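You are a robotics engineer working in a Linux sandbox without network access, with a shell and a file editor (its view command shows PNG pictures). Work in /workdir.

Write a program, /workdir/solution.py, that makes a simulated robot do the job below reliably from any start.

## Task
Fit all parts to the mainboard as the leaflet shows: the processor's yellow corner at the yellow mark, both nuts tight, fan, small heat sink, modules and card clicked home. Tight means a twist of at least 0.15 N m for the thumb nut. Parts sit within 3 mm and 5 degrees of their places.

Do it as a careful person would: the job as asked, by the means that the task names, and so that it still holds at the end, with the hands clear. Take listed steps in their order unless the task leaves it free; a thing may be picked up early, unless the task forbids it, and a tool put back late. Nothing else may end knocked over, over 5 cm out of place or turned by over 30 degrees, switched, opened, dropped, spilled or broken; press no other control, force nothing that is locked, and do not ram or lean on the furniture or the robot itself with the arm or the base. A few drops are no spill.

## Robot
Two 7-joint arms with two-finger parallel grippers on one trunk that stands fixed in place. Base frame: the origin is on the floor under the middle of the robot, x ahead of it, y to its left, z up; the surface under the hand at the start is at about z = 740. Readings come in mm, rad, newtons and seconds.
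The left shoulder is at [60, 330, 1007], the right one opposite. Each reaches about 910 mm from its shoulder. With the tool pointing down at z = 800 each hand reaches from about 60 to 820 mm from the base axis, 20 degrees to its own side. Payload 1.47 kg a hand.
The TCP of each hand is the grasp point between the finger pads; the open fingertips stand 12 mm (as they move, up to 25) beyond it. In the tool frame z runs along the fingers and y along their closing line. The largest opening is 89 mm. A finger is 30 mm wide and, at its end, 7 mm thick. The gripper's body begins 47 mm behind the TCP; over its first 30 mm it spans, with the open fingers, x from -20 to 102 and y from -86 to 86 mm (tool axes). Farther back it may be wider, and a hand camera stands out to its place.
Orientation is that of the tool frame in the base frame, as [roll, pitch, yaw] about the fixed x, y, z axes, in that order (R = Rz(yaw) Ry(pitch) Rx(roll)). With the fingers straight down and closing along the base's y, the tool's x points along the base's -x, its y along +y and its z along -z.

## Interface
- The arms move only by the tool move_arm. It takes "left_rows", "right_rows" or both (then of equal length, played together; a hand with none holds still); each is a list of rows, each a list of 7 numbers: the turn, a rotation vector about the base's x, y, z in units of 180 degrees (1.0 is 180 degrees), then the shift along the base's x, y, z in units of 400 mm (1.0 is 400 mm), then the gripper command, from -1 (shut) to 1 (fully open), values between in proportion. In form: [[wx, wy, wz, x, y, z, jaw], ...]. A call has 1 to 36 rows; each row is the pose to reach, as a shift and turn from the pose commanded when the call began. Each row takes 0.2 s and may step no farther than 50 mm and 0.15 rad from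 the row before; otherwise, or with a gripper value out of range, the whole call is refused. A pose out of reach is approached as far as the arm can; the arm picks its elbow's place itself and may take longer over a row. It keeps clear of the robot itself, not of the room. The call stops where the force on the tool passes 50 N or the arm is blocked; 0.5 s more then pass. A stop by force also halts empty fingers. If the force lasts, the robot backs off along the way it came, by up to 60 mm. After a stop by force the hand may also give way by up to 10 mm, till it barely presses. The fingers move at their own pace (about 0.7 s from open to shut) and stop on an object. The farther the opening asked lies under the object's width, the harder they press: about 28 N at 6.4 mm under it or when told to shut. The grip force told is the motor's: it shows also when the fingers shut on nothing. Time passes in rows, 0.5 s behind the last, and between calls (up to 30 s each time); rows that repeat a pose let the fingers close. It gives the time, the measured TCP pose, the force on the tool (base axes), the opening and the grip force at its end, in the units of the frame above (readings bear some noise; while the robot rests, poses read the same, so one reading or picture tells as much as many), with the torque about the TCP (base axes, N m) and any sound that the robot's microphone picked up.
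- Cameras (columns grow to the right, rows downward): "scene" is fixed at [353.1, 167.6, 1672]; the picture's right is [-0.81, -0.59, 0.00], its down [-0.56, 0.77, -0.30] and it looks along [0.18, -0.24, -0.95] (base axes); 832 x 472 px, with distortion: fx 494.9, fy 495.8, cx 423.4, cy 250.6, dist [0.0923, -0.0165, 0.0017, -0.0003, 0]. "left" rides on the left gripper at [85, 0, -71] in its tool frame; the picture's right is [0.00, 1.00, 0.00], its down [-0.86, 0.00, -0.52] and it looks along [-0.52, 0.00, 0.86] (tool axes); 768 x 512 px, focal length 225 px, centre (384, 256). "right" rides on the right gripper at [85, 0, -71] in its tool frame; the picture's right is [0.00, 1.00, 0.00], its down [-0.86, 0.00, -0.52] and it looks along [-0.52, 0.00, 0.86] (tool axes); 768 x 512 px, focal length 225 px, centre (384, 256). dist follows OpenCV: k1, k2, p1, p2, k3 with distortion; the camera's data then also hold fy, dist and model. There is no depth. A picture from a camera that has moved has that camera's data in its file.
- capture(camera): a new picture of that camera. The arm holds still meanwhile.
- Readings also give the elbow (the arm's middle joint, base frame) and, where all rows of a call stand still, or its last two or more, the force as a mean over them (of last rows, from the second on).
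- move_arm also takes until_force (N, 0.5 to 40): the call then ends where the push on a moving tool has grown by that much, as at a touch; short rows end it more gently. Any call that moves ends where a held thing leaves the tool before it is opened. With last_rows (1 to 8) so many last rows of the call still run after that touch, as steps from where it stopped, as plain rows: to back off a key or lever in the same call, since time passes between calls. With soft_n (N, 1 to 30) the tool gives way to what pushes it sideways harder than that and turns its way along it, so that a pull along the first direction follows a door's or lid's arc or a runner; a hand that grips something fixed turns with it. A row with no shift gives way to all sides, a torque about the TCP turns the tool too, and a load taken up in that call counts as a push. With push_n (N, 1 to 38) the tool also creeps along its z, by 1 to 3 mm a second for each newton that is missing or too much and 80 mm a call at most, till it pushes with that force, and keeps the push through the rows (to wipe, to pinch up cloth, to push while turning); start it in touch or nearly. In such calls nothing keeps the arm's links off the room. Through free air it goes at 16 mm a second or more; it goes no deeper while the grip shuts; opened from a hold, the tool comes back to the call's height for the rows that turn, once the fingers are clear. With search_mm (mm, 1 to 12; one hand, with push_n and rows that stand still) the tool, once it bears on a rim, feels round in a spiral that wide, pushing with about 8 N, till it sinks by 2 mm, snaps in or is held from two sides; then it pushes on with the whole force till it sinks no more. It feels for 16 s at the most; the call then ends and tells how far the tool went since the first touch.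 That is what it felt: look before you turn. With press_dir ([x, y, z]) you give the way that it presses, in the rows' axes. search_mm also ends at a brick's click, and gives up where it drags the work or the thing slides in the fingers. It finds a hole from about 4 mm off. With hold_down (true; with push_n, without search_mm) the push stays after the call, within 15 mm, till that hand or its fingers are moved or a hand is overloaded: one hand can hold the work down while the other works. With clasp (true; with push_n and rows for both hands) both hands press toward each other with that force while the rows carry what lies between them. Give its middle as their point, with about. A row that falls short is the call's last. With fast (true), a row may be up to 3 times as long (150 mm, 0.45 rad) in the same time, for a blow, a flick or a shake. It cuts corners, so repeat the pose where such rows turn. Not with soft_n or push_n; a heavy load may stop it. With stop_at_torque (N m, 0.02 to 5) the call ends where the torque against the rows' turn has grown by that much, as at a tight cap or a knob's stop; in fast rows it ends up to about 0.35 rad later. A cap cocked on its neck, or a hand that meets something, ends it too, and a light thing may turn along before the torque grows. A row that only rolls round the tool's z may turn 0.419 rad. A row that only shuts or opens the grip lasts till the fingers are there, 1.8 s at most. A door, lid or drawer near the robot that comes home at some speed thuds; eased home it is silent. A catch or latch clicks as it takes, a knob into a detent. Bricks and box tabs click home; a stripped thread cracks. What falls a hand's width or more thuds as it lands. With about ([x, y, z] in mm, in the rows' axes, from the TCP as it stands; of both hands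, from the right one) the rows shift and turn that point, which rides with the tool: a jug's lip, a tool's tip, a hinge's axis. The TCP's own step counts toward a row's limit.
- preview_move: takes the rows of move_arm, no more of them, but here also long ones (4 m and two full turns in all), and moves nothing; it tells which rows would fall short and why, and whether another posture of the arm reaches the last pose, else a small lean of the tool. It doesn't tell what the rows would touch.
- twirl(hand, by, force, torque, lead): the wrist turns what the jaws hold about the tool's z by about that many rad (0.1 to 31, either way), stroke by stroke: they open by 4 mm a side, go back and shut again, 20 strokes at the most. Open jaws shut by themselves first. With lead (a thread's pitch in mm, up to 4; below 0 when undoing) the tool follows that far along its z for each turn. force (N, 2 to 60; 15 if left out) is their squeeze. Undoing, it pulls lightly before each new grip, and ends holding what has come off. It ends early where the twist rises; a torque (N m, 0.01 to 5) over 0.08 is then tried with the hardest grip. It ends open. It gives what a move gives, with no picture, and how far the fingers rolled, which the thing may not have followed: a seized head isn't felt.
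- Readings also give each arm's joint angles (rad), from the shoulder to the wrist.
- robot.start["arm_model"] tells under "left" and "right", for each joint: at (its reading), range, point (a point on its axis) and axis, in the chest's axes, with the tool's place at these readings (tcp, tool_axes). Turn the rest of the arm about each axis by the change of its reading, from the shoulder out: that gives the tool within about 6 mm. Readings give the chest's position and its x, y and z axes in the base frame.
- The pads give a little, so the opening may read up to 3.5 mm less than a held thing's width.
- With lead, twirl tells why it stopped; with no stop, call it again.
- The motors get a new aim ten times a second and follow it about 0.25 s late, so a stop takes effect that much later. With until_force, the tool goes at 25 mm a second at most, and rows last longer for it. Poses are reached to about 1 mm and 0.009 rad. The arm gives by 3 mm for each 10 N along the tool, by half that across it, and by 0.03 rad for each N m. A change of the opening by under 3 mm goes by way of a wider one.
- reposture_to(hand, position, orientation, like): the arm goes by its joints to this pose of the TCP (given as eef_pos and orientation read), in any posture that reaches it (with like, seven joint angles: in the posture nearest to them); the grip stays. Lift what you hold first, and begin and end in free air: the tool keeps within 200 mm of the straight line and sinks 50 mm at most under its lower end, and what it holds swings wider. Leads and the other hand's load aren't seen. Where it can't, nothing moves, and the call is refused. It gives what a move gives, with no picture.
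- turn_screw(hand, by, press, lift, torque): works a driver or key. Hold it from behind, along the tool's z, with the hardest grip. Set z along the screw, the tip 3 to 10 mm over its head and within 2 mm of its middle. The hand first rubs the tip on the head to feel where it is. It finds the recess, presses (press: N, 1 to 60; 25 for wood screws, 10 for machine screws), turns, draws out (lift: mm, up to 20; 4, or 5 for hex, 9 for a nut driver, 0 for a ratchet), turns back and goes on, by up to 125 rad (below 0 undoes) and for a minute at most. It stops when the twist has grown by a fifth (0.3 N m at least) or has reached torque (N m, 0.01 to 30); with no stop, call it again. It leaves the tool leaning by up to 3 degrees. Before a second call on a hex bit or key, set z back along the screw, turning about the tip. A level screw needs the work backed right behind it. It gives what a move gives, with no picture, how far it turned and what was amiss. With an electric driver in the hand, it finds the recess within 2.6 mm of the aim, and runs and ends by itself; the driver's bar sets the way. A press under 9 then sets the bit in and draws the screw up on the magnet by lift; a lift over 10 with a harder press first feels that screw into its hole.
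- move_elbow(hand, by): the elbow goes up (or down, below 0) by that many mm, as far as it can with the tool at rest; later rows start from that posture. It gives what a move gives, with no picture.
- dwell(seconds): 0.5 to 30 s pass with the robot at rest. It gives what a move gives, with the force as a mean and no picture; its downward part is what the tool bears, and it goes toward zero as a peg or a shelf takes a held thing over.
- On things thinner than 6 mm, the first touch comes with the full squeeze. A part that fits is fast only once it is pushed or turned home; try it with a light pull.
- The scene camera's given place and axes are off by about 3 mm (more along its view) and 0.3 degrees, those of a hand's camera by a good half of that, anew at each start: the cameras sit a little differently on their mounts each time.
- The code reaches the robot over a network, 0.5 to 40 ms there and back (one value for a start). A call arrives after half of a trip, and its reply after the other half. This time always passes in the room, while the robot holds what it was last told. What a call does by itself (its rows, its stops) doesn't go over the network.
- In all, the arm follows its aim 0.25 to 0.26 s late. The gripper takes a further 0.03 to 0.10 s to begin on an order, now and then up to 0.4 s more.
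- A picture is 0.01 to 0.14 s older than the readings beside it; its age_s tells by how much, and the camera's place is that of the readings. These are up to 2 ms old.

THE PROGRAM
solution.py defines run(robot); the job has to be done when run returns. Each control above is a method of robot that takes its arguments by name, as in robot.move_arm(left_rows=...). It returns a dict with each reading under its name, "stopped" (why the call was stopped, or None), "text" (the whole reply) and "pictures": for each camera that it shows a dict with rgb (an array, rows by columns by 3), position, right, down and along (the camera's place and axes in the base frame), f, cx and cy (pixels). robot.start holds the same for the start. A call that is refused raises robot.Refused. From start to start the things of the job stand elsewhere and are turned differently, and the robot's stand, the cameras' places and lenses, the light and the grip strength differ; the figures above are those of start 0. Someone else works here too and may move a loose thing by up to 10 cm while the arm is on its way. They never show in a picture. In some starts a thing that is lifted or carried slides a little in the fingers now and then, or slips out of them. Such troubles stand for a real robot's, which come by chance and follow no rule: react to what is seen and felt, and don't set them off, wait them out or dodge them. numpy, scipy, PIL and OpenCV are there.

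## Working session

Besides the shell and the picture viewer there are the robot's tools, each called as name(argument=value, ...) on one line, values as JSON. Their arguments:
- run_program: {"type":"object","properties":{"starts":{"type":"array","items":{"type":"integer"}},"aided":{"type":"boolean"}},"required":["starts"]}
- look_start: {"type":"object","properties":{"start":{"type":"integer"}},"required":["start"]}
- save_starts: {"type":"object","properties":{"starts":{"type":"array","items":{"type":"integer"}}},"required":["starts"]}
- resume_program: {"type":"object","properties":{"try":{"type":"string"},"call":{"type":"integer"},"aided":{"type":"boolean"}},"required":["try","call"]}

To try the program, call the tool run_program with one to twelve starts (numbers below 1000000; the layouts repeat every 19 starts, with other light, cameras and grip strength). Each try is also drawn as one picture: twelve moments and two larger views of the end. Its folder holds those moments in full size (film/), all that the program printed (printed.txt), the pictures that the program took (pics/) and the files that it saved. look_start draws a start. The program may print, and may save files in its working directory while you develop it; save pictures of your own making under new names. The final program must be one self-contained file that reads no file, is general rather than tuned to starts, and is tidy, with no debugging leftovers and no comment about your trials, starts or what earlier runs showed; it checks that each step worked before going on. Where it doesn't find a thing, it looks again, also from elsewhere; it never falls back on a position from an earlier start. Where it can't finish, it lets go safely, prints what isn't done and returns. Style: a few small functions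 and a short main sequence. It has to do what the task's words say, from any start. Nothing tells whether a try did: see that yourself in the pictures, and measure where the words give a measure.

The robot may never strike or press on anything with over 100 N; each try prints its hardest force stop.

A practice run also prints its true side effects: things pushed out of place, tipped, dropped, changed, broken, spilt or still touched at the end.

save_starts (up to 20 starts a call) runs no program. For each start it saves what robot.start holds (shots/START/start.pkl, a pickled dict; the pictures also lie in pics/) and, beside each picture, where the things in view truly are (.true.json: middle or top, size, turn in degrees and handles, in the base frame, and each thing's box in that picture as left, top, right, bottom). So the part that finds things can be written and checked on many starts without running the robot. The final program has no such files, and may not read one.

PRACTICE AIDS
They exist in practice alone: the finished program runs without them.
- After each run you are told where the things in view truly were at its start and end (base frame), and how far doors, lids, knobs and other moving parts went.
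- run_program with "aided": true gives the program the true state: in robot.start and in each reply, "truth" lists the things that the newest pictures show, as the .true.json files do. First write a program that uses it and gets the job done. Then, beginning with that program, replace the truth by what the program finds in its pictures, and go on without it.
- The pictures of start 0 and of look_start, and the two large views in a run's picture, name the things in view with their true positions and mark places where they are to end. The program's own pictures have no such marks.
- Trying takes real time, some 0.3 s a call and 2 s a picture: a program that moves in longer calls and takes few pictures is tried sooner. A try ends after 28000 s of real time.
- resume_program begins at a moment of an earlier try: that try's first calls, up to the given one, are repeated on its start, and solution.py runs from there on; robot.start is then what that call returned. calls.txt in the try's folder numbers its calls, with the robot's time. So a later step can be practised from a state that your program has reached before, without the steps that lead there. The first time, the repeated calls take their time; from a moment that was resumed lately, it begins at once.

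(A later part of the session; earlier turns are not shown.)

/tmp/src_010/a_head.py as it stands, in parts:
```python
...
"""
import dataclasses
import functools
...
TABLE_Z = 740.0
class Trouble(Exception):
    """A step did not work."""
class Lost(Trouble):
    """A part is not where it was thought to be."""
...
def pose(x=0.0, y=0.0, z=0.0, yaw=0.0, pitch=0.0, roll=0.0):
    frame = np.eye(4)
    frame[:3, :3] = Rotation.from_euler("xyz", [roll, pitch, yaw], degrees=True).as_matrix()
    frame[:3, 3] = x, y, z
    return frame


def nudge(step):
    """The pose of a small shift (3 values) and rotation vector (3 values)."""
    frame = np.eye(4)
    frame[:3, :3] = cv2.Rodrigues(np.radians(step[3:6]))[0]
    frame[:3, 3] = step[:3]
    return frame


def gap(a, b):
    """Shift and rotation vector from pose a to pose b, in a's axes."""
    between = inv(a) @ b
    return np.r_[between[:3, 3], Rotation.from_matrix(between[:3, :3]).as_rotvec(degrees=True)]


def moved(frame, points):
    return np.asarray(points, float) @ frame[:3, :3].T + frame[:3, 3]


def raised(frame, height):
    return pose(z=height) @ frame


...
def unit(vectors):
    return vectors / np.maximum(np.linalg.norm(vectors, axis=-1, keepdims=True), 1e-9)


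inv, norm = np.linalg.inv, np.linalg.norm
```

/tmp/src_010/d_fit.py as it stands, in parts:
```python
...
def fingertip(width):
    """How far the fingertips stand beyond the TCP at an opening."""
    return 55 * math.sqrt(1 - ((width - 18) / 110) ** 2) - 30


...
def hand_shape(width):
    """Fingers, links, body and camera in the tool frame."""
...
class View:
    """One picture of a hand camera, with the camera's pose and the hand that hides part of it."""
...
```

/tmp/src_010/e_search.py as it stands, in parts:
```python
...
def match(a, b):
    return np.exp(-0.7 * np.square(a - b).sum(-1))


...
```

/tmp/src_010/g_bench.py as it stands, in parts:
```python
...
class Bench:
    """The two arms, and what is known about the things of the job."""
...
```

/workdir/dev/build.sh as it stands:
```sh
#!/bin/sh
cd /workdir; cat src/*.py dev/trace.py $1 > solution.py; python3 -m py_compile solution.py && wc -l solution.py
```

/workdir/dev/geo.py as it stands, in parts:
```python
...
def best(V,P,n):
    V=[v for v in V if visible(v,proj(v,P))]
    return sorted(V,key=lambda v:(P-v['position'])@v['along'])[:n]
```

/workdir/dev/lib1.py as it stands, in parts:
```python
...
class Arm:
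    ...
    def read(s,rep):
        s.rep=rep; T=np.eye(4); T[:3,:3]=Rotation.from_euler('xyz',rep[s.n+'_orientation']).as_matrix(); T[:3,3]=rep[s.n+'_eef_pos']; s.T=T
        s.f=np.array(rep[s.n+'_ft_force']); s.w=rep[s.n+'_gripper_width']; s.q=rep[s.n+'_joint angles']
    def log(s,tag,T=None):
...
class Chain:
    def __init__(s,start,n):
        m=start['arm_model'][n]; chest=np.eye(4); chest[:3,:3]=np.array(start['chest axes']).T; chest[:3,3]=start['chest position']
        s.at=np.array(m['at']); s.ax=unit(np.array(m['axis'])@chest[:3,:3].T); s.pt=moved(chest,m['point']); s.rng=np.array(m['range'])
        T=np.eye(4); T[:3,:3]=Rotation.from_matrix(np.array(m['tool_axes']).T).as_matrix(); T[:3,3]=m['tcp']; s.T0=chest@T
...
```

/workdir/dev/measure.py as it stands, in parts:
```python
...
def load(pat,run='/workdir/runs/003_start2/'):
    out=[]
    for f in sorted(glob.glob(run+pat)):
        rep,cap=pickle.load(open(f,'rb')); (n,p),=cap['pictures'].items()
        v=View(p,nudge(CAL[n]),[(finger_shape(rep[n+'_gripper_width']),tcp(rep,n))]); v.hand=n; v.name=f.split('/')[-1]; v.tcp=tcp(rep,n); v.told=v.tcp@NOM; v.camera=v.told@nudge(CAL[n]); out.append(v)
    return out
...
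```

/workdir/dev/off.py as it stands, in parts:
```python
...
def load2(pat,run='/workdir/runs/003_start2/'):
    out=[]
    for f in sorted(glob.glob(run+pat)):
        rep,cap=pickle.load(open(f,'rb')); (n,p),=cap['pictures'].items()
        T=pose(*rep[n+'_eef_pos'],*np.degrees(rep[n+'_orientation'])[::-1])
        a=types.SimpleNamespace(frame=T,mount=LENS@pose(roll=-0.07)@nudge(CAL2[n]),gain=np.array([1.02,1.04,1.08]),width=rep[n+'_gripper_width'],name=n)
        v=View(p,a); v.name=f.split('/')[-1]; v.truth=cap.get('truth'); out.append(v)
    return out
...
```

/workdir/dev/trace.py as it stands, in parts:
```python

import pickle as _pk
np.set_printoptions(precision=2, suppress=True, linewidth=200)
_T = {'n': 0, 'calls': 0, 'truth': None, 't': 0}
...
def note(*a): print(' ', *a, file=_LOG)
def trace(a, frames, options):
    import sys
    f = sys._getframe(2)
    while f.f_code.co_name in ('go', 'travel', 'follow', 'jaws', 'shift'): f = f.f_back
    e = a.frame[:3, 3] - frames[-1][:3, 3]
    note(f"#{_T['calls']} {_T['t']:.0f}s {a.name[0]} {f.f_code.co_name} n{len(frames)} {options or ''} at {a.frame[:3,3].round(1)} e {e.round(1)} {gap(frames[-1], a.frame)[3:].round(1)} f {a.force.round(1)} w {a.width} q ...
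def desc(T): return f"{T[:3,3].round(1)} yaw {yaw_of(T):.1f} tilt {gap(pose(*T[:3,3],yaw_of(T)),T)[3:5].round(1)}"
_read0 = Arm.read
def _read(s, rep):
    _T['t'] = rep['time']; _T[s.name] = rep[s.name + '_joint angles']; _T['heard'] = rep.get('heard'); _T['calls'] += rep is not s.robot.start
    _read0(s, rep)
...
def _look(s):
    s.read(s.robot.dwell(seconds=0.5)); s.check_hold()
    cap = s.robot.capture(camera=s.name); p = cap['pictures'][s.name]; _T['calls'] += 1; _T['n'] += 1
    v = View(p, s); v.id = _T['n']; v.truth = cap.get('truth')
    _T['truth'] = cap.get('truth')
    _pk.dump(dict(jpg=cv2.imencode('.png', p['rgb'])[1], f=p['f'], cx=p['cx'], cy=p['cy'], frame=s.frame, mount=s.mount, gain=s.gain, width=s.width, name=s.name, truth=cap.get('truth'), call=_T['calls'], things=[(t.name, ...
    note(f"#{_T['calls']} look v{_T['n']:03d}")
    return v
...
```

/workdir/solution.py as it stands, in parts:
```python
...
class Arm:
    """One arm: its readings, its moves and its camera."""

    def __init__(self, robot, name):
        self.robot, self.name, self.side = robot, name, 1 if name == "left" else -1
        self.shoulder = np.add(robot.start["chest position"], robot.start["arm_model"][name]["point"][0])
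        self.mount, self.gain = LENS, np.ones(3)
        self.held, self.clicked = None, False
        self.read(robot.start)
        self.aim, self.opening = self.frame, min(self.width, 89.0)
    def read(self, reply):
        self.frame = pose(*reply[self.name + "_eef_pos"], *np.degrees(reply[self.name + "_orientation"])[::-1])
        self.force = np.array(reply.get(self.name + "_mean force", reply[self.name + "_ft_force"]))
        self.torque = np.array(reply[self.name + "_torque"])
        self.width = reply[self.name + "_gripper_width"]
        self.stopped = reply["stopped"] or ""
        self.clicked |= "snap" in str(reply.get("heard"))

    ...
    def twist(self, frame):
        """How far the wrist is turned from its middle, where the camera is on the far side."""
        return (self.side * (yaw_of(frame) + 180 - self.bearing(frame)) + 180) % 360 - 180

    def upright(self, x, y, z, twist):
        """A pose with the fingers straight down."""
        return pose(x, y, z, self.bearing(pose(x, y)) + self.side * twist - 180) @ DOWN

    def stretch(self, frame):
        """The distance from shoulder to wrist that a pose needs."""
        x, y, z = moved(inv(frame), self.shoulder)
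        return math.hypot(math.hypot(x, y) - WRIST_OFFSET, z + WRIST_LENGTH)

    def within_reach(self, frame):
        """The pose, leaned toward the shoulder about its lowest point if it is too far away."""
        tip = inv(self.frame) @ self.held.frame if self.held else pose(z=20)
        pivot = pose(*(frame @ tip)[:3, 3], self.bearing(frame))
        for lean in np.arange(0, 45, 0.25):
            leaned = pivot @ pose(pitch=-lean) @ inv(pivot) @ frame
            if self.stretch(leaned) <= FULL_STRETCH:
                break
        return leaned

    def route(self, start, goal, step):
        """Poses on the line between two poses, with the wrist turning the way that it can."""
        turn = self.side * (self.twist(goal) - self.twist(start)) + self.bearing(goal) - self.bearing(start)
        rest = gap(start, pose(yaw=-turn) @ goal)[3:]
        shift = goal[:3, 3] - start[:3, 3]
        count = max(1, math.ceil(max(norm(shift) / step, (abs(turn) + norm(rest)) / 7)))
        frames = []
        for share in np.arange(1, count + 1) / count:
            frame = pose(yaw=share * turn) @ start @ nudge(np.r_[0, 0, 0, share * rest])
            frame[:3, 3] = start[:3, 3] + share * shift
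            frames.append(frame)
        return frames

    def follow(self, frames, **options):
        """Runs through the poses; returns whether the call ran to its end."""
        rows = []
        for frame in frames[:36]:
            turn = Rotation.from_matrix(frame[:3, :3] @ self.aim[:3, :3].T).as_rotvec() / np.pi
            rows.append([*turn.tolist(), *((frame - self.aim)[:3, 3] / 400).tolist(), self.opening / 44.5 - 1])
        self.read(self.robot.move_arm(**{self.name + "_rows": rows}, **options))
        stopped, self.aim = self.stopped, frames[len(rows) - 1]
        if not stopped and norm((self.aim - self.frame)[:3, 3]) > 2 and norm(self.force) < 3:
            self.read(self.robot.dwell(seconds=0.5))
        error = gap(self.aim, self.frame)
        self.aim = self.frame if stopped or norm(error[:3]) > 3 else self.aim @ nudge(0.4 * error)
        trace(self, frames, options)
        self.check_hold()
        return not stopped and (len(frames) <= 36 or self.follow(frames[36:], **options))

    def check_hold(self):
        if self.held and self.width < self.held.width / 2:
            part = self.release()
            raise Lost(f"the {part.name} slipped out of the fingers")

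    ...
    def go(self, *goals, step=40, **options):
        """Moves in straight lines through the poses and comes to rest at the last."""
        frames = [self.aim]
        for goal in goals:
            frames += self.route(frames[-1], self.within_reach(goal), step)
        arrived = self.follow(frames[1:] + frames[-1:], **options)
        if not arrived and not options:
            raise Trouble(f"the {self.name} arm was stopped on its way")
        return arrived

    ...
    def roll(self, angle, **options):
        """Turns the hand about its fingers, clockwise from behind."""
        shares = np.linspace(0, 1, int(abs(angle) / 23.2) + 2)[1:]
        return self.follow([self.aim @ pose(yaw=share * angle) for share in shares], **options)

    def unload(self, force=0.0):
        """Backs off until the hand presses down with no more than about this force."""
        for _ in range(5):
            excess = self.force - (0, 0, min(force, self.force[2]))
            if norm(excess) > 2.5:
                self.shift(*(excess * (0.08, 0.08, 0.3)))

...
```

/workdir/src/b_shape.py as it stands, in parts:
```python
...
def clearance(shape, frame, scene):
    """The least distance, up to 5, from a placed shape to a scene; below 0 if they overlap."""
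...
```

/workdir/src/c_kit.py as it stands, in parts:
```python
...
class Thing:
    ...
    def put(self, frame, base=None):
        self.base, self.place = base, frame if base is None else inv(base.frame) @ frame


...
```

View /workdir/start0/pics/000_scene.png

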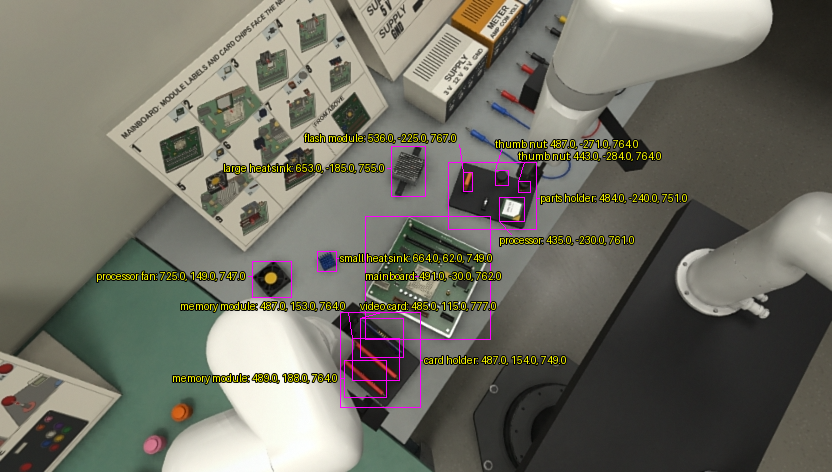

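```bash
cd /workdir; for s in 0 1 3 6; do echo "== $s"; grep -n -B4 -A3 'RESULT lost' runs/010_start$s/log.txt | cut -c1-230 | head -24; done; python3 -c "
import pickle
s=pickle.load(open('shots/0/start.pkl','rb'))
for k,v in s['arm_model']['left'].items(): print(k,v)
print(s['arm_model']['right']['range'])"; grep -h 'left the\|slid\|slip' runs/010_start*/calls.txt | head -5 | cut -c1-400
```

```text
== 0
186-  #119 216s r pick n8 {'until_force': 5} at [ 442.3 -282.2  792.3] e [-0.   0.5 -0.6] [-0.2  0.1 -0.1] f [ 0.3 -0.2  0. ] w 32.6 q7 -1.18 tw -40 st 310  
187-  #120 218s r pick n1  at [ 442.2 -282.2  792.3] e [-0.1  0.3 -0.4] [-0.1  0.1 -0.1] f [0.1 0.  0.4] w 21.6 q7 -1.18 tw -40 st 310  
188-  #121 219s r pick n5  at [ 442.7 -281.7  812.5] e [ 0.4  0.7 -0. ] [-0.1  0.1 -0. ] f [-0.1  0.7  0.2] w 21.6 q7 -1.14 tw -40 st 314  
189-  #122 222s r line_up n12  at [440.8 -20.1 898.6] e [1.9 0.2 1.1] [ 0.2 -0.3  0.1] f [0.1 0.6 0.1] w 0.0 q7 -0.53 tw -0 st 438 thud stopped in row 12 (right hand): the held thing left the tool
190:  RESULT lost the second thumb nut slipped out of the fingers
191-  #123 226s r look_at n15  at [440.6 -20.1 930.2] e [0.3 0.2 0.2] [0.2 0.  0.2] f [ 0.1 -0.3  0.1] w 0.0 q7 -1.69 tw -80 st 449  
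192-  #125 look v024
193-  #126 233s r look_at n26  at [440.  -20.3 930.2] e [-0.3  0.   0.2] [ 0.  -0.  -0.2] f [ 0.2  0.  -0.1] w 0.0 q7 0.74 tw 80 st 448  
== 1
912-  #604 783s r pick n2  at [ 490.4 -192.3  806.8] e [-0.5  0.1 -0.7] [-0.1 -0.2 -0.2] f [ 0.5 -0.4 -0.3] w 14.1 q7 -1.07 tw -51 st 379  
913-  #605 785s r pick n8 {'until_force': 5} at [ 491.1 -191.3  781.6] e [ 0.2  1.1 -0.9] [ 0.   0.2 -0.1] f [-0.2 -0.1  0. ] w 14.1 q7 -1.13 tw -51 st 377  
914-  #606 786s r pick n1  at [ 491.5 -191.3  782.6] e [0.5 0.7 0.5] [ 0.   0.1 -0.1] f [-0.2 -0.1  1.5] w 3.2 q7 -1.13 tw -51 st 377  
915-  #607 787s r pick n5  at [ 491.7 -191.8  802.9] e [ 0.5 -0.1  0.6] [ 0.   0.2 -0.1] f [-0.3  0.1  0.2] w 0.1 q7 -1.08 tw -51 st 379  
916:  RESULT lost the clock cell slipped out of the fingers
917-  #608 788s r look_at n9  at [ 494.1 -193.2  814. ] e [   2.7   -0.4 -116. ] [-0.6  0.5 29.2] f [ 0.3 -0.7  1.7] w 0.1 q7 -1.06 tw -51 st 380  stopped in row 2 (right hand): the held thing left the tool;
918-  RESULT stopped the right arm was stopped on its way
919-  #610 792s r park n9  at [ 397.3 -318.6  957.1] e [-2.7  1.4 -2.9] [ 0.5 -0.5 -0.6] f [ 0.2  0.  -0.1] w 0.1 q7 -0.59 tw -51 st 331  
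== 3
52-  #39 103s r pick n2  at [ 481.1 -233.1  806.1] e [-0.7  0.1  0.1] [-0.1 -0.1  0.1] f [-0.2 -1.1  0. ] w 50.7 q7 1.15 tw 36 st 360  
53-  #40 105s r pick n8 {'until_force': 5} at [ 482.4 -233.1  781.2] e [0.6 0.1 0.2] [-0.1 -0.1  0.1] f [-0.8  0.1 -0.5] w 50.7 q7 1.20 tw 36 st 359  
54-  #41 106s r pick n1  at [ 482.4 -233.2  781.3] e [ 0.3 -0.1  0.2] [-0.1  0.1  0.1] f [-0. -0.  0.] w 39.9 q7 1.20 tw 36 st 359  
55-  #42 108s r pick n5  at [ 482.3 -233.   800.9] e [ 0.1  0.2 -0.3] [-0.  0.  0.] f [ 0.9  0.6 -0.7] w 0.0 q7 1.16 tw 36 st 360  
56:  RESULT lost the processor slipped out of the fingers
57-  #43 109s r look_at n21  at [ 482.7 -232.5  801.2] e [   0.9    0.4 -128.8] [ -0.   -0.3 116.2] f [-0.6  0.1 -0.5] w 0.0 q7 1.16 tw 36 st 361  stopped in row 1 (right hand): the held thing left the tool;
58-  RESULT stopped the right arm was stopped on its way
59-  #45 112s r park n8  at [ 398.5 -322.2  959.6] e [-1.5 -2.2 -0.4] [ 0.2  0.1 -0. ] f [ 0.1 -0.  -0.3] w 0.0 q7 1.18 tw 36 st 329  
== 6
476-  #354 546s l pick n8 {'until_force': 5} at [731.2  27.2 772.9] e [-0.8  0.4 -0.6] [-0.3 -0.1  0. ] f [-0.8  0.7  1.6] w 36.8 q7 0.66 tw 13 st 583  
477-  #355 547s l pick n1  at [731.1  27.2 772.8] e [-0.6  0.3 -0.5] [0.2 0.2 0.1] f [-0.1 -0.3 -0.2] w 26.0 q7 0.67 tw 13 st 582  
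478-  #356 549s l pick n5  at [732.6  26.7 793.1] e [ 1.1 -0.3  0. ] [0.1 0.1 0.1] f [-0.2 -0.2 -0.6] w 26.0 q7 0.65 tw 13 st 583  
479-  #357 551s l line_up n10  at [598.7  31.9 883.3] e [28.9 -3.5 17.9] [-1.3  0.   2.7] f [-0.2  0.   1. ] w 0.0 q7 1.03 tw 30 st 479 thud stopped in row 9 (left hand): the held thing left the tool; 
480:  RESULT lost the small heat sink slipped out of the fingers
481-  #359 557s l look_at n22  at [609.8  30.1 928.9] e [ 1.7 -1.8 -1.1] [0.2 0.2 0.3] f [-0.1 -0.  -0.4] w 0.0 q7 -1.06 tw -80 st 575  
482-  #361 look v036
483-  #362 564s l look_at n26  at [608.6  32.6 930.4] e [0.5 0.7 0.4] [ 0.1 -0.1  0.2] f [-0.2 -0.3  0.2] w 0.0 q7 1.56 tw 80 st 575  
--
559-  #437 710s l pick n8 {'until_force': 5} at [711.5  20.9 773.1] e [-1.1  0.2  0.2] [ 0.5 -0.3 28.3] f [-0.5  0.  -0.3] w 36.7 q7 -0.48 tw -16 st 586  
560-  #438 710s l pick n1  at [711.8  20.7 774.6] e [-0.3 -0.1  1.6] [ 0.3 -0.1 17. ] f [-0.3  0.1  1.4] w 30.9 q7 -0.48 tw -16 st 586  
561-  #439 712s l let_go n1  at [711.9  20.7 772.5] e [-0.1 -0.  -1.1] [ 0.2 -0.5 10.2] f [-0.1 -0.1  0. ] w 36.4 q7 -0.47 tw -16 st 588  
562-  #440 713s l let_go n6  at [711.6  22.1 818.9] e [-0.4  1.4  0.7] [ 0.1 -0.3  6.1] f [ 0.1  0.7 -0.7] w 36.4 q7 -0.46 tw -17 st 588  
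563:  RESULT lost the fingers missed the small heat sink
564-  #441 717s l look_at n16  at [717.3  19.2 930.3] e [ 0.5 -0.8  0.4] [ 0.2 -0.1  3.8] f [ 0.1 -0.  -0.2] w 36.4 q7 -1.51 tw -84 st 643  
565-  #443 look v055
566-  #444 720s l look_at n28  at [715.1  20.4 929.8] e [-1.7  0.4 -0.1] [  2.6  -1.7 141.2] f [-0.1  0.2  0.3] w 36.4 q7 -1.09 tw -61 st 649  
at [1.73643, -0.39741, -1.29067, 2.03296, -0.40387, 1.24861, -2.53876]
range [[-3.05433, 3.05433], [-2.02458, 2.05949], [-3.05433, 3.05433], [-0.05236, 3.15905], [-3.05433, 3.05433], [-1.65806, 3.10669], [-3.05433, 3.05433]]
point [[60.0, 330.0, 0.0], [60.0, 330.0, 0.0], [78.7, 441.8, 270.2], [126.2, 420.3, 275.8], [429.9, 248.7, 235.4], [429.9, 248.7, 235.4], [492.7, 205.6, 138.5]]
axis [[0.0, 0.0, -1.0], [0.9863, -0.1648, 0.0], [-0.0638, -0.3817, -0.9221], [0.4188, 0.8284, -0.3719], [-0.7823, 0.5371, 0.3154], [0.5663, 0.8242, 0.001], [-0.0017, -0.0001, 1.0]]
slides [False, False, False, False, False, False, False]
tcp [493.0, 205.7, -11.3]
tool_axes [[-1.0, -0.0009, -0.0017], [-0.0009, 1.0, 0.0001], [0.0017, 0.0001, -1.0]]
[[-3.05433, 3.05433], [-2.02458, 2.05949], [-3.05433, 3.05433], [-0.05236, 3.15905], [-3.05433, 3.05433], [-1.65806, 3.10669], [-3.05433, 3.05433]]
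```

```bash
cd /workdir; sed -n 546,572p runs/010_start6/log.txt | cut -c1-220; sed -n 432,446p runs/010_start6/calls.txt | cut -c1-300; tail -8 runs/010_start17/log.txt | cut -c1-220; tail -5 runs/010_start17/calls.txt | cut -c1-300; ls runs/010_start17/pics | head; ls runs/010_start17/film
```

```text
  #432 look v053
  judge mainboard [599.3 -28.8 740. ] yaw -85.7 tilt [0. 0.] moved [ 0.1 -0.1 -0.   0.  -0.   0.1] edges 0.84 like 0.62
      truth-est [-0.3 -0.2 -0.5] yaw -86.0 tilt 0
  judge small heat sink [579.5  35.9 757. ] yaw -85.8 tilt [-0.  0.] moved [ 0.   0.1 -0.  -0.   0.  -0. ] edges 0.06 like 0.03
  judge small heat sink [719.4  19.8 740. ] yaw 74.4 tilt [ 0. -0.] moved [ 0.8 -3.9  0.   0.  -0.  -5.6] edges 0.45 like 0.59
  judge small heat sink [705.4  -5.5 740. ] yaw 49.1 tilt [-0. -0.] moved [-7.7  2.7 -0.  -0.  -0.  -0.9] edges 0.07 like 0.06
  judge small heat sink [715.8  40.5 740. ] yaw 80.1 tilt [0. 0.] moved [-0.1 -0.3  0.   0.   0.   0.1] edges 0.23 like 0.28
  plan small heat sink 8.3 left (array([ 12.,  12., -89.]), [(586, 10), (466, 34)])
  #433 704s l approach n9  at [713.5  23.1 817.9] e [0.3 1.6 0. ] [ 1.2 -1.1 78.8] f [ 0.1 -0.2 -0.2] w 36.7 q7 -1.28 tw -69 st 588  
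  #435 look v054
  judge small heat sink [718.8  19.1 740. ] yaw 75.6 tilt [-0.  0.] moved [-0.9  0.4  0.  -0.   0.   1.2] edges 0.45 like 0.58
      truth-est [-3.8 -0.1  4. ] yaw 74.0 tilt 90
  #436 707s l pick n7  at [712.1  21.1 798.6] e [-0.5  0.4  0.7] [ 0.6 -0.5 47.4] f [ 0.   0.  -0.4] w 36.7 q7 -0.77 tw -35 st 587  
  #437 710s l pick n8 {'until_force': 5} at [711.5  20.9 773.1] e [-1.1  0.2  0.2] [ 0.5 -0.3 28.3] f [-0.5  0.  -0.3] w 36.7 q7 -0.48 tw -16 st 586  
  #438 710s l pick n1  at [711.8  20.7 774.6] e [-0.3 -0.1  1.6] [ 0.3 -0.1 17. ] f [-0.3  0.1  1.4] w 30.9 q7 -0.48 tw -16 st 586  
  #439 712s l let_go n1  at [711.9  20.7 772.5] e [-0.1 -0.  -1.1] [ 0.2 -0.5 10.2] f [-0.1 -0.1  0. ] w 36.4 q7 -0.47 tw -16 st 588  
  #440 713s l let_go n6  at [711.6  22.1 818.9] e [-0.4  1.4  0.7] [ 0.1 -0.3  6.1] f [ 0.1  0.7 -0.7] w 36.4 q7 -0.46 tw -17 st 588  
  RESULT lost the fingers missed the small heat sink
  #441 717s l look_at n16  at [717.3  19.2 930.3] e [ 0.5 -0.8  0.4] [ 0.2 -0.1  3.8] f [ 0.1 -0.  -0.2] w 36.4 q7 -1.51 tw -84 st 643  
  #443 look v055
  #444 720s l look_at n28  at [715.1  20.4 929.8] e [-1.7  0.4 -0.1] [  2.6  -1.7 141.2] f [-0.1  0.2  0.3] w 36.4 q7 -1.09 tw -61 st 649  
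  #446 look v056
  judge mainboard [599.2 -28.5 740. ] yaw -85.8 tilt [0. 0.] moved [-0.3 -0.1 -0.   0.   0.  -0.1] edges 0.82 like 0.63
      truth-est [-0.2 -0.5 -0.5] yaw -86.0 tilt 0
  judge small heat sink [579.5  36.6 757. ] yaw -85.8 tilt [-0. -0.] moved [-0.3  0.1  0.  -0.  -0.  -0. ] edges 0.11 like 0.03
  judge small heat sink [716.2  24.5 740. ] yaw 30.9 tilt [0. 0.] moved [0.4 3.8 0.  0.  0.  0.9] edges 0.25 like 0.54
  judge small heat sink [714.5  -0.4 740. ] yaw 19.9 tilt [ 0. -0.] moved [-0.5 -0.4  0.   0.  -0.  -0.1] edges 0.04 like 0.15
432 699.6 s capture
433 704.2 s move_arm
434 705.2 s dwell
435 705.3 s capture
436 707.3 s move_arm
437 709.5 s move_arm
438 710.4 s move_arm
439 711.6 s move_arm
440 713.4 s move_arm
441 717.1 s move_arm
442 718.1 s dwell
443 718.1 s capture
444 719.7 s move_arm
445 720.7 s dwell
446 720.8 s capture
  judge small heat sink [ 682.3 -408.3  740. ] yaw 25.2 tilt [ 0. -0.] moved [ 1.6 -5.9 -0.   0.  -0.  -4.8] edges 0.16 like 0.33
  judge small heat sink [ 682. -328.  740.] yaw 49.8 tilt [-0. -0.] moved [-0.9 -2.1  0.  -0.  -0.  -0.2] edges 0.12 like 0.28
  #31 88s l park n12  at [400.2 321.6 958.4] e [ 0.2  1.6 -1.6] [ 0.2 -0.  -0.1] f [ 0.2  0.  -0. ] w 88.9 q7 1.32 tw 60 st 331  
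  #32 95s r look_at n33  at [449.5 -59.6 971.3] e [-0.5  0.4  1.3] [ 0.1 -0.2  0.1] f [-0.  -0.   0.2] w 88.9 q7 -1.88 tw -110 st 451  
  #34 look v009
  #36 105s r look_at n38  at [669.7 -59.4 969.9] e [-10.3   0.6  -0.1] [  0.3  -0.1 -10. ] f [-0.5  0.1  0.1] w 88.9 q7 2.32 tw 110 st 626  
  RESULT stopped row 1 steps farther than a row can; nothing moved
  #38 109s r park n13  at [ 402.1 -321.4  958.9] e [ 2.1 -1.4 -1.1] [-0.1  0.  -0.1] f [ 0. -0.  0.] w 88.9 q7 2.52 tw 90 st 333  
34 96.3 s capture
35 104.1 s move_arm
36 105.1 s dwell
37 108.3 s move_arm
38 109.4 s dwell
000_left.json
000_left.png
000_right.json
000_right.png
000_scene.json
000_scene.png
005_right.json
005_right.png
009_right.json
009_right.png
00_0s.png
01_8s.png
02_15s.png
03_29s.png
04_58s.png
05_63s.png
06_71s.png
07_76s.png
08_81s.png
09_95s.png
10_104s.png
11_109s.png
```

```bash
cd /workdir; sed -i 's/^import dataclasses/import collections\nimport dataclasses/' src/a_head.py
cat > src/f_arm.py <<'EOF'


# ---------------------------------------------------------------- arms

DOWN = pose(yaw=180, roll=180)
LENS = pose(85, 0, -71) @ pose(pitch=-31.15) @ pose(yaw=90)
WRIST_LENGTH, WRIST_OFFSET, FULL_STRETCH = 247.0, 76.0, 644.0
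TWIST_RANGE = (-140, 160)
TRAVEL_Z = TABLE_Z + 95


def in_axes(frames, vectors):
    """The x, y and z parts of vectors in the axes of frames."""
    return np.einsum("...ji,...j->i...", frames[..., :3, :3], vectors)


def tilt_of(hands):
    return np.degrees(np.arccos(np.clip(-hands[..., 2, 2], -1, 1)))


class Arm:
    """One arm: its readings, its moves and its camera."""

    def __init__(self, robot, name):
        self.robot, self.name, self.side = robot, name, 1 if name == "left" else -1
        self.shoulder = np.add(robot.start["chest position"], robot.start["arm_model"][name]["point"][0])
        self.mount, self.gain = LENS, np.ones(3)
        self.held, self.span, self.clicked = None, 0.0, False
        self.read(robot.start)
        self.aim, self.opening = self.frame, min(self.width, 89.0)

    def read(self, reply):
        self.frame = pose(*reply[self.name + "_eef_pos"], *np.degrees(reply[self.name + "_orientation"])[::-1])
        self.force = np.array(reply.get(self.name + "_mean force", reply[self.name + "_ft_force"]))
        self.torque = np.array(reply[self.name + "_torque"])
        self.width = reply[self.name + "_gripper_width"]
        self.joints = reply[self.name + "_joint angles"]
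        self.stopped = reply["stopped"] or ""
        self.clicked |= "snap" in str(reply.get("heard"))

    def bearing(self, frame):
        x, y = frame[:2, 3] - self.shoulder[:2]
        return math.degrees(math.atan2(y, x))

    def twist(self, hands):
        """How far the wrist is turned from its middle, where the camera is on the far side."""
        forearm = unit((hands[..., :3, 3] - self.shoulder) * (1, 1, 0)) - (0, 0, 0.6)
        x, y, _ = in_axes(hands, forearm)
        return self.side * np.degrees(np.arctan2(y, x))

    def stretch(self, hands):
        """The distance from shoulder to wrist that a pose needs."""
        x, y, z = in_axes(hands, self.shoulder - hands[..., :3, 3])
        return np.hypot(np.hypot(x, y) - WRIST_OFFSET, z + WRIST_LENGTH)

    def strain(self, hands):
        """How awkward poses are for the arm; infinite where it cannot take them."""
        stretch, twist = self.stretch(hands), self.twist(hands)
        possible = (stretch < FULL_STRETCH + 8) & (TWIST_RANGE[0] < twist) & (twist < TWIST_RANGE[1])
        return np.where(possible, np.maximum(stretch - FULL_STRETCH + 12, 0) / 2 + stretch / 200 + (twist / 130) ** 2, np.inf)

    def upright(self, x, y, z, twist):
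        """A pose with the fingers straight down."""
        return pose(x, y, z, self.bearing(pose(x, y)) + self.side * twist - 180) @ DOWN

    def within_reach(self, frame, limit=FULL_STRETCH):
        """The pose, leaned toward the shoulder about its lowest point if it is too far away."""
        tip = self.held.place if self.held else pose(z=20)
        pivot = pose(*(frame @ tip)[:3, 3], self.bearing(frame))
        for lean in np.arange(0, 45, 0.25):
            leaned = pivot @ pose(pitch=-lean) @ inv(pivot) @ frame
            if self.stretch(leaned) <= limit:
                break
        return leaned

    def route(self, start, goal, step):
        """Poses on the line between two poses, with the wrist turning the way that it can."""
        roll = self.side * (self.twist(start) - self.twist(goal))
        rest = gap(start, goal @ pose(yaw=-roll))[3:]
        shift = goal[:3, 3] - start[:3, 3]
        count = max(1, math.ceil(max(norm(shift) / step, (norm(rest[:2]) + abs(rest[2] + roll)) / 7)))
        frames = []
        for share in np.arange(1, count + 1) / count:
            frame = start @ nudge(np.r_[0, 0, 0, share * rest]) @ pose(yaw=share * roll)
            frame[:3, 3] = start[:3, 3] + share * shift
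            frames.append(frame)
        return frames

    def follow(self, frames, **options):
        """Runs through the poses; returns whether the call ran to its end."""
        rows = []
        for frame in frames[:36]:
            turn = Rotation.from_matrix(frame[:3, :3] @ self.aim[:3, :3].T).as_rotvec() / np.pi
            rows.append([*turn.tolist(), *((frame - self.aim)[:3, 3] / 400).tolist(), self.opening / 44.5 - 1])
        self.read(self.robot.move_arm(**{self.name + "_rows": rows}, **options))
        stopped, self.aim = self.stopped, frames[len(rows) - 1]
        if not stopped and norm((self.aim - self.frame)[:3, 3]) > 2 and norm(self.force) < 3:
            self.read(self.robot.dwell(seconds=0.5))
        error = gap(self.aim, self.frame)
        self.aim = self.frame if stopped or norm(error[:3]) > 3 else self.aim @ nudge(0.4 * error)
        trace(self, frames, options)
        self.check_hold(stopped)
        if stopped or len(frames) <= 36:
            return not stopped
        return norm(error) < 30 and self.follow(self.route(self.aim, frames[36], 40) + frames[37:], **options)

    def check_hold(self, stopped=""):
        if self.held and (self.width < self.span / 2 or "left the tool" in stopped):
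            part = self.release()
            self.jaws(self.span + 10)
            raise Lost(f"the {part.name} slipped out of the fingers")

    def release(self, base=None):
        part, self.held = self.held, None
        part.put(part.frame, base)
        return part

    def shift(self, x, y, z, **options):
        return self.follow([pose(x, y, z) @ self.aim], **options)

    def go(self, *goals, step=40, **options):
        """Moves in straight lines through the poses and comes to rest at the last."""
        frames = [self.aim]
        for goal in goals:
            frames += self.route(frames[-1], self.within_reach(goal), step)
        arrived = self.follow(frames[1:] + frames[-1:], **options)
        if not arrived and not options:
            raise Trouble(f"the {self.name} arm was stopped on its way")
        return arrived

    def travel(self, goal):
        """Goes up until the hand and what it holds pass over everything, across, and down to a pose."""
        if norm((goal - self.aim)[:2, 3]) < 15 and norm(gap(self.aim, goal)[3:]) < 10:
            return self.go(goal)
        corners = hand_shape(0).corners
        if self.held:
            corners = np.vstack([corners, moved(self.held.place, self.held.shape.corners)])
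        safe = TRAVEL_Z - min((corners @ frame[2, :3]).min() for frame in self.route(self.aim, goal, 40) + [self.aim])
        over = [self.within_reach(raised(frame, max(0, safe - frame[2, 3])), FULL_STRETCH - 15) for frame in (self.aim, goal)]
        self.go(*over, goal)

    def roll(self, angle, **options):
        """Turns the hand about its fingers, clockwise from behind."""
        shares = np.linspace(0, 1, int(abs(angle) / 23.2) + 2)[1:]
        return self.follow([self.aim @ pose(yaw=share * angle) for share in shares], **options)

    def unload(self, force=0.0):
        """Backs off until the hand presses down with no more than about this force."""
        for _ in range(5):
            excess = self.force - (0, 0, min(force, self.force[2]))
            if norm(excess) > 2.5:
                self.shift(*(excess * (0.08, 0.08, 0.3)))

    def jaws(self, opening):
        self.opening = min(opening, 89.0)
        self.follow([self.aim])

    def park(self):
        goal = self.upright(400, 320 * self.side, TABLE_Z + 220, np.clip(self.twist(self.aim), -90, 90))
        if norm((goal - self.aim)[:3, 3]) > 10:
            self.travel(goal)

    def look(self):
        self.read(self.robot.dwell(seconds=0.5))
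        self.check_hold()
        picture = self.robot.capture(camera=self.name)["pictures"][self.name]
        return View(picture, self)

    def look_at(self, x, y, height, twist):
        self.travel(self.within_reach(self.upright(x, y, TABLE_Z + height, twist), FULL_STRETCH - 25))
        return self.look()
EOF
python3 - <<'EOF'
import re
s=open('/workdir/dev/trace.py').read()
s=s.replace("""_T['heard'] or '', a.stopped[:60])""","""_T['heard'] or '', a.stopped[:60])
    if (norm(e) > 4 or norm(gap(frames[-1], a.frame)[3:]) > 3) and not options and len(frames) <= 36 or _T.get('verbose'):
        note('      joints', np.array(a.joints), 'text', ' | '.join(l for l in _T['text'].split('\\n') if not re.match(r'(left|right|chest)[_ ]|time', l))[:500])""")
s=s.replace("import pickle as _pk","import pickle as _pk, re")
s=s.replace("_T['t'] = rep['time'];","_T['t'] = rep['time']; _T['text'] = rep.get('text', '');")
open('/workdir/dev/trace.py','w').write(s)
EOF
cat > /tmp/x11.py <<'EOF'


def run(robot):
    bench = Bench(robot); _T['verbose'] = True
    R, L = bench.arms
    def attempt(label, f):
        note('>>>', label)
        try: f()
        except Exception as e: note('EXC', repr(e))
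    for a in bench.arms:
        a.roll(a.side * math.degrees(a.joints[6]))
        a.park()
    mode = int(round(robot.start['left_eef_pos'][0] * 10)) % 1000
    note('mode', mode)
    # handover poses
    def meet(h1, h2):
        """part-frame hand poses (left, right) -> pose of the part"""
        z1, z2 = h1[:3, 2], h2[:3, 2]
        y = unit(z2 - z1); best = None
        base = np.eye(4); base[:3, :3] = Rotation.align_vectors([[0, 1, 0]], [y])[0].as_matrix()
        for p in range(0, 360, 10):
            f = pose(450, 0, 930) @ pose(pitch=p) @ base
            c = sum(a.strain(f @ h) + tilt_of(f @ h) / 10 for a, h in ((L, h1), (R, h2)))
            if best is None or c < best[0]: best = c, f
        return best
    cases = [
        ('card', pose(25, 0, 29) @ pose(roll=90) @ pose(yaw=180) @ pose(z=2 - fingertip(58)), 58, pose(-12, -2, 35) @ DOWN @ pose(z=-fingertip(6)), 17),
        ('opposite', pose(0, 0, 6) @ pose(yaw=90) @ pose(z=-fingertip(40)), 40, pose(0, 0, 0) @ DOWN @ pose(z=-fingertip(40)), 51),
        ('small', pose(0, 8, -6) @ pose(roll=-90) @ pose(yaw=90) @ pose(z=-fingertip(26)), 26, pose(0, 0, 12) @ DOWN @ pose(z=-fingertip(26)), 37),
    ]
    for name, h1, w1, h2, w2 in cases:
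        c, f, h1, h2 = min(((*meet(h1 @ pose(yaw=a), h2 @ pose(yaw=b)), h1 @ pose(yaw=a), h2 @ pose(yaw=b)) for a in (0, 180) for b in (0, 180)
                    if clearance(hand_shape(w1), h1 @ pose(yaw=a), [(hand_shape(w2), h2 @ pose(yaw=b))]) > 0), key=lambda t: t[0])
        note('case', name, c, clearance(hand_shape(w1), h1, [(hand_shape(w2), h2)]), (f @ h1).round(2), (f @ h2).round(2))
        L.opening, R.opening = w1, w2
        attempt('L', lambda: L.travel(f @ h1))
        attempt('R back', lambda: R.travel(f @ h2 @ pose(z=-120)))
        for back in (60, 30, 15, 0):
            attempt(f'R {back}', lambda: R.go(f @ h2 @ pose(z=-back), step=10, until_force=5))
        _T['bench'] = bench; R.look(); L.look(); robot.capture(camera='scene')
        attempt('L back', lambda: L.go(f @ h1 @ pose(z=-100), step=10, until_force=5))
        attempt('park', lambda: (L.park(), R.park()))
    for d in range(0, 360, 45):
        for flip in (0, 180):
            h = pose(520, 0, 900, d) @ pose(pitch=45) @ DOWN @ pose(yaw=flip)
            if np.isfinite(L.strain(h)):
                attempt(f'tilt {d} {flip} z {h[:3,2]}', lambda: L.travel(h))
    L.park()
    for tw in (-80, 80):
        attempt('far', lambda: L.travel(L.upright(719, 20, 930, tw)))
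    attempt('far', lambda: L.travel(L.upright(713, 23, 850, 13)))
    for tw in (-80, 80):
        attempt('far', lambda: L.travel(L.upright(719, 20, 930, tw)))
    attempt('far', lambda: L.travel(L.upright(713, 23, 850, 13)))
    attempt('park', L.park)
    attempt('r', lambda: R.travel(R.upright(450, -60, 970, -110)))
    attempt('r', lambda: R.travel(R.upright(680, -60, 970, 120)))
    attempt('park', R.park)
EOF
dev/build.sh /tmp/x11.py
```

```text
1205 solution.py
```

run_program(starts=[16])

```text
start 16: the program ran to its end; ended at 237 s after 77 calls; force stops 0; side effects: none; picture: runs/011_start16/film.png
truly, at the start (base frame, mm): mainboard middle [589.0, 20.0, 762.0], turned -95.0 degrees; processor middle [436.0, -131.0, 761.0], turned -104.0 degrees; large heat sink middle [672.0, -196.0, 755.0], turned 168.0 degrees; clock cell middle [487.0, -142.0, 758.0], turned -104.0 degrees; thumb nut middle [415.0, -181.0, 764.0], turned -104.0 degrees; thumb nut middle [460.0, -193.0, 764.0], turned -104.0 degrees; processor fan middle [682.0, 161.0, 747.0], turned 79.0 degrees; small heat sink middle [618.0, 186.0, 749.0], turned -164.0 degrees; flash module middle [525.0, -178.0, 767.0], turned -104.0 degrees; video card middle [484.0, 157.0, 777.0], turned 1.0 degrees; memory module middle [483.0, 230.0, 764.0], turned 1.0 degrees; memory module middle [483.0, 195.0, 764.0], turned 1.0 degrees; large green button middle [568.0, 460.0, 755.0], turned -90.0 degrees; large red button middle [508.0, 460.0, 755.0], turned -90.0 degrees; large white button middle [628.0, 460.0, 755.0], turned -90.0 degrees; large purple button middle [568.0, 520.0, 755.0], turned -90.0 degrees
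truly, at the end (base frame, mm): mainboard middle [589.0, 20.0, 762.0], turned -95.0 degrees; processor middle [436.0, -131.0, 761.0], turned -104.0 degrees; large heat sink middle [672.0, -196.0, 755.0], turned 168.0 degrees; clock cell middle [487.0, -142.0, 758.0], turned -104.0 degrees; thumb nut middle [415.0, -181.0, 764.0], turned -104.0 degrees; thumb nut middle [460.0, -193.0, 764.0], turned -104.0 degrees; processor fan middle [682.0, 161.0, 747.0], turned 79.0 degrees; small heat sink middle [618.0, 186.0, 749.0], turned -164.0 degrees; flash module middle [525.0, -178.0, 767.0], turned -104.0 degrees; video card middle [484.0, 157.0, 777.0], turned 1.0 degrees; memory module middle [483.0, 230.0, 764.0], turned 1.0 degrees; memory module middle [483.0, 195.0, 764.0], turned 1.0 degrees; blue lead middle [467.0, -323.0, 742.0]; red lead middle [467.0, -438.0, 742.0]; card holder middle [483.0, 195.0, 749.0], turned -89.0 degrees; parts holder middle [473.0, -165.0, 751.0], turned -104.0 degrees
```

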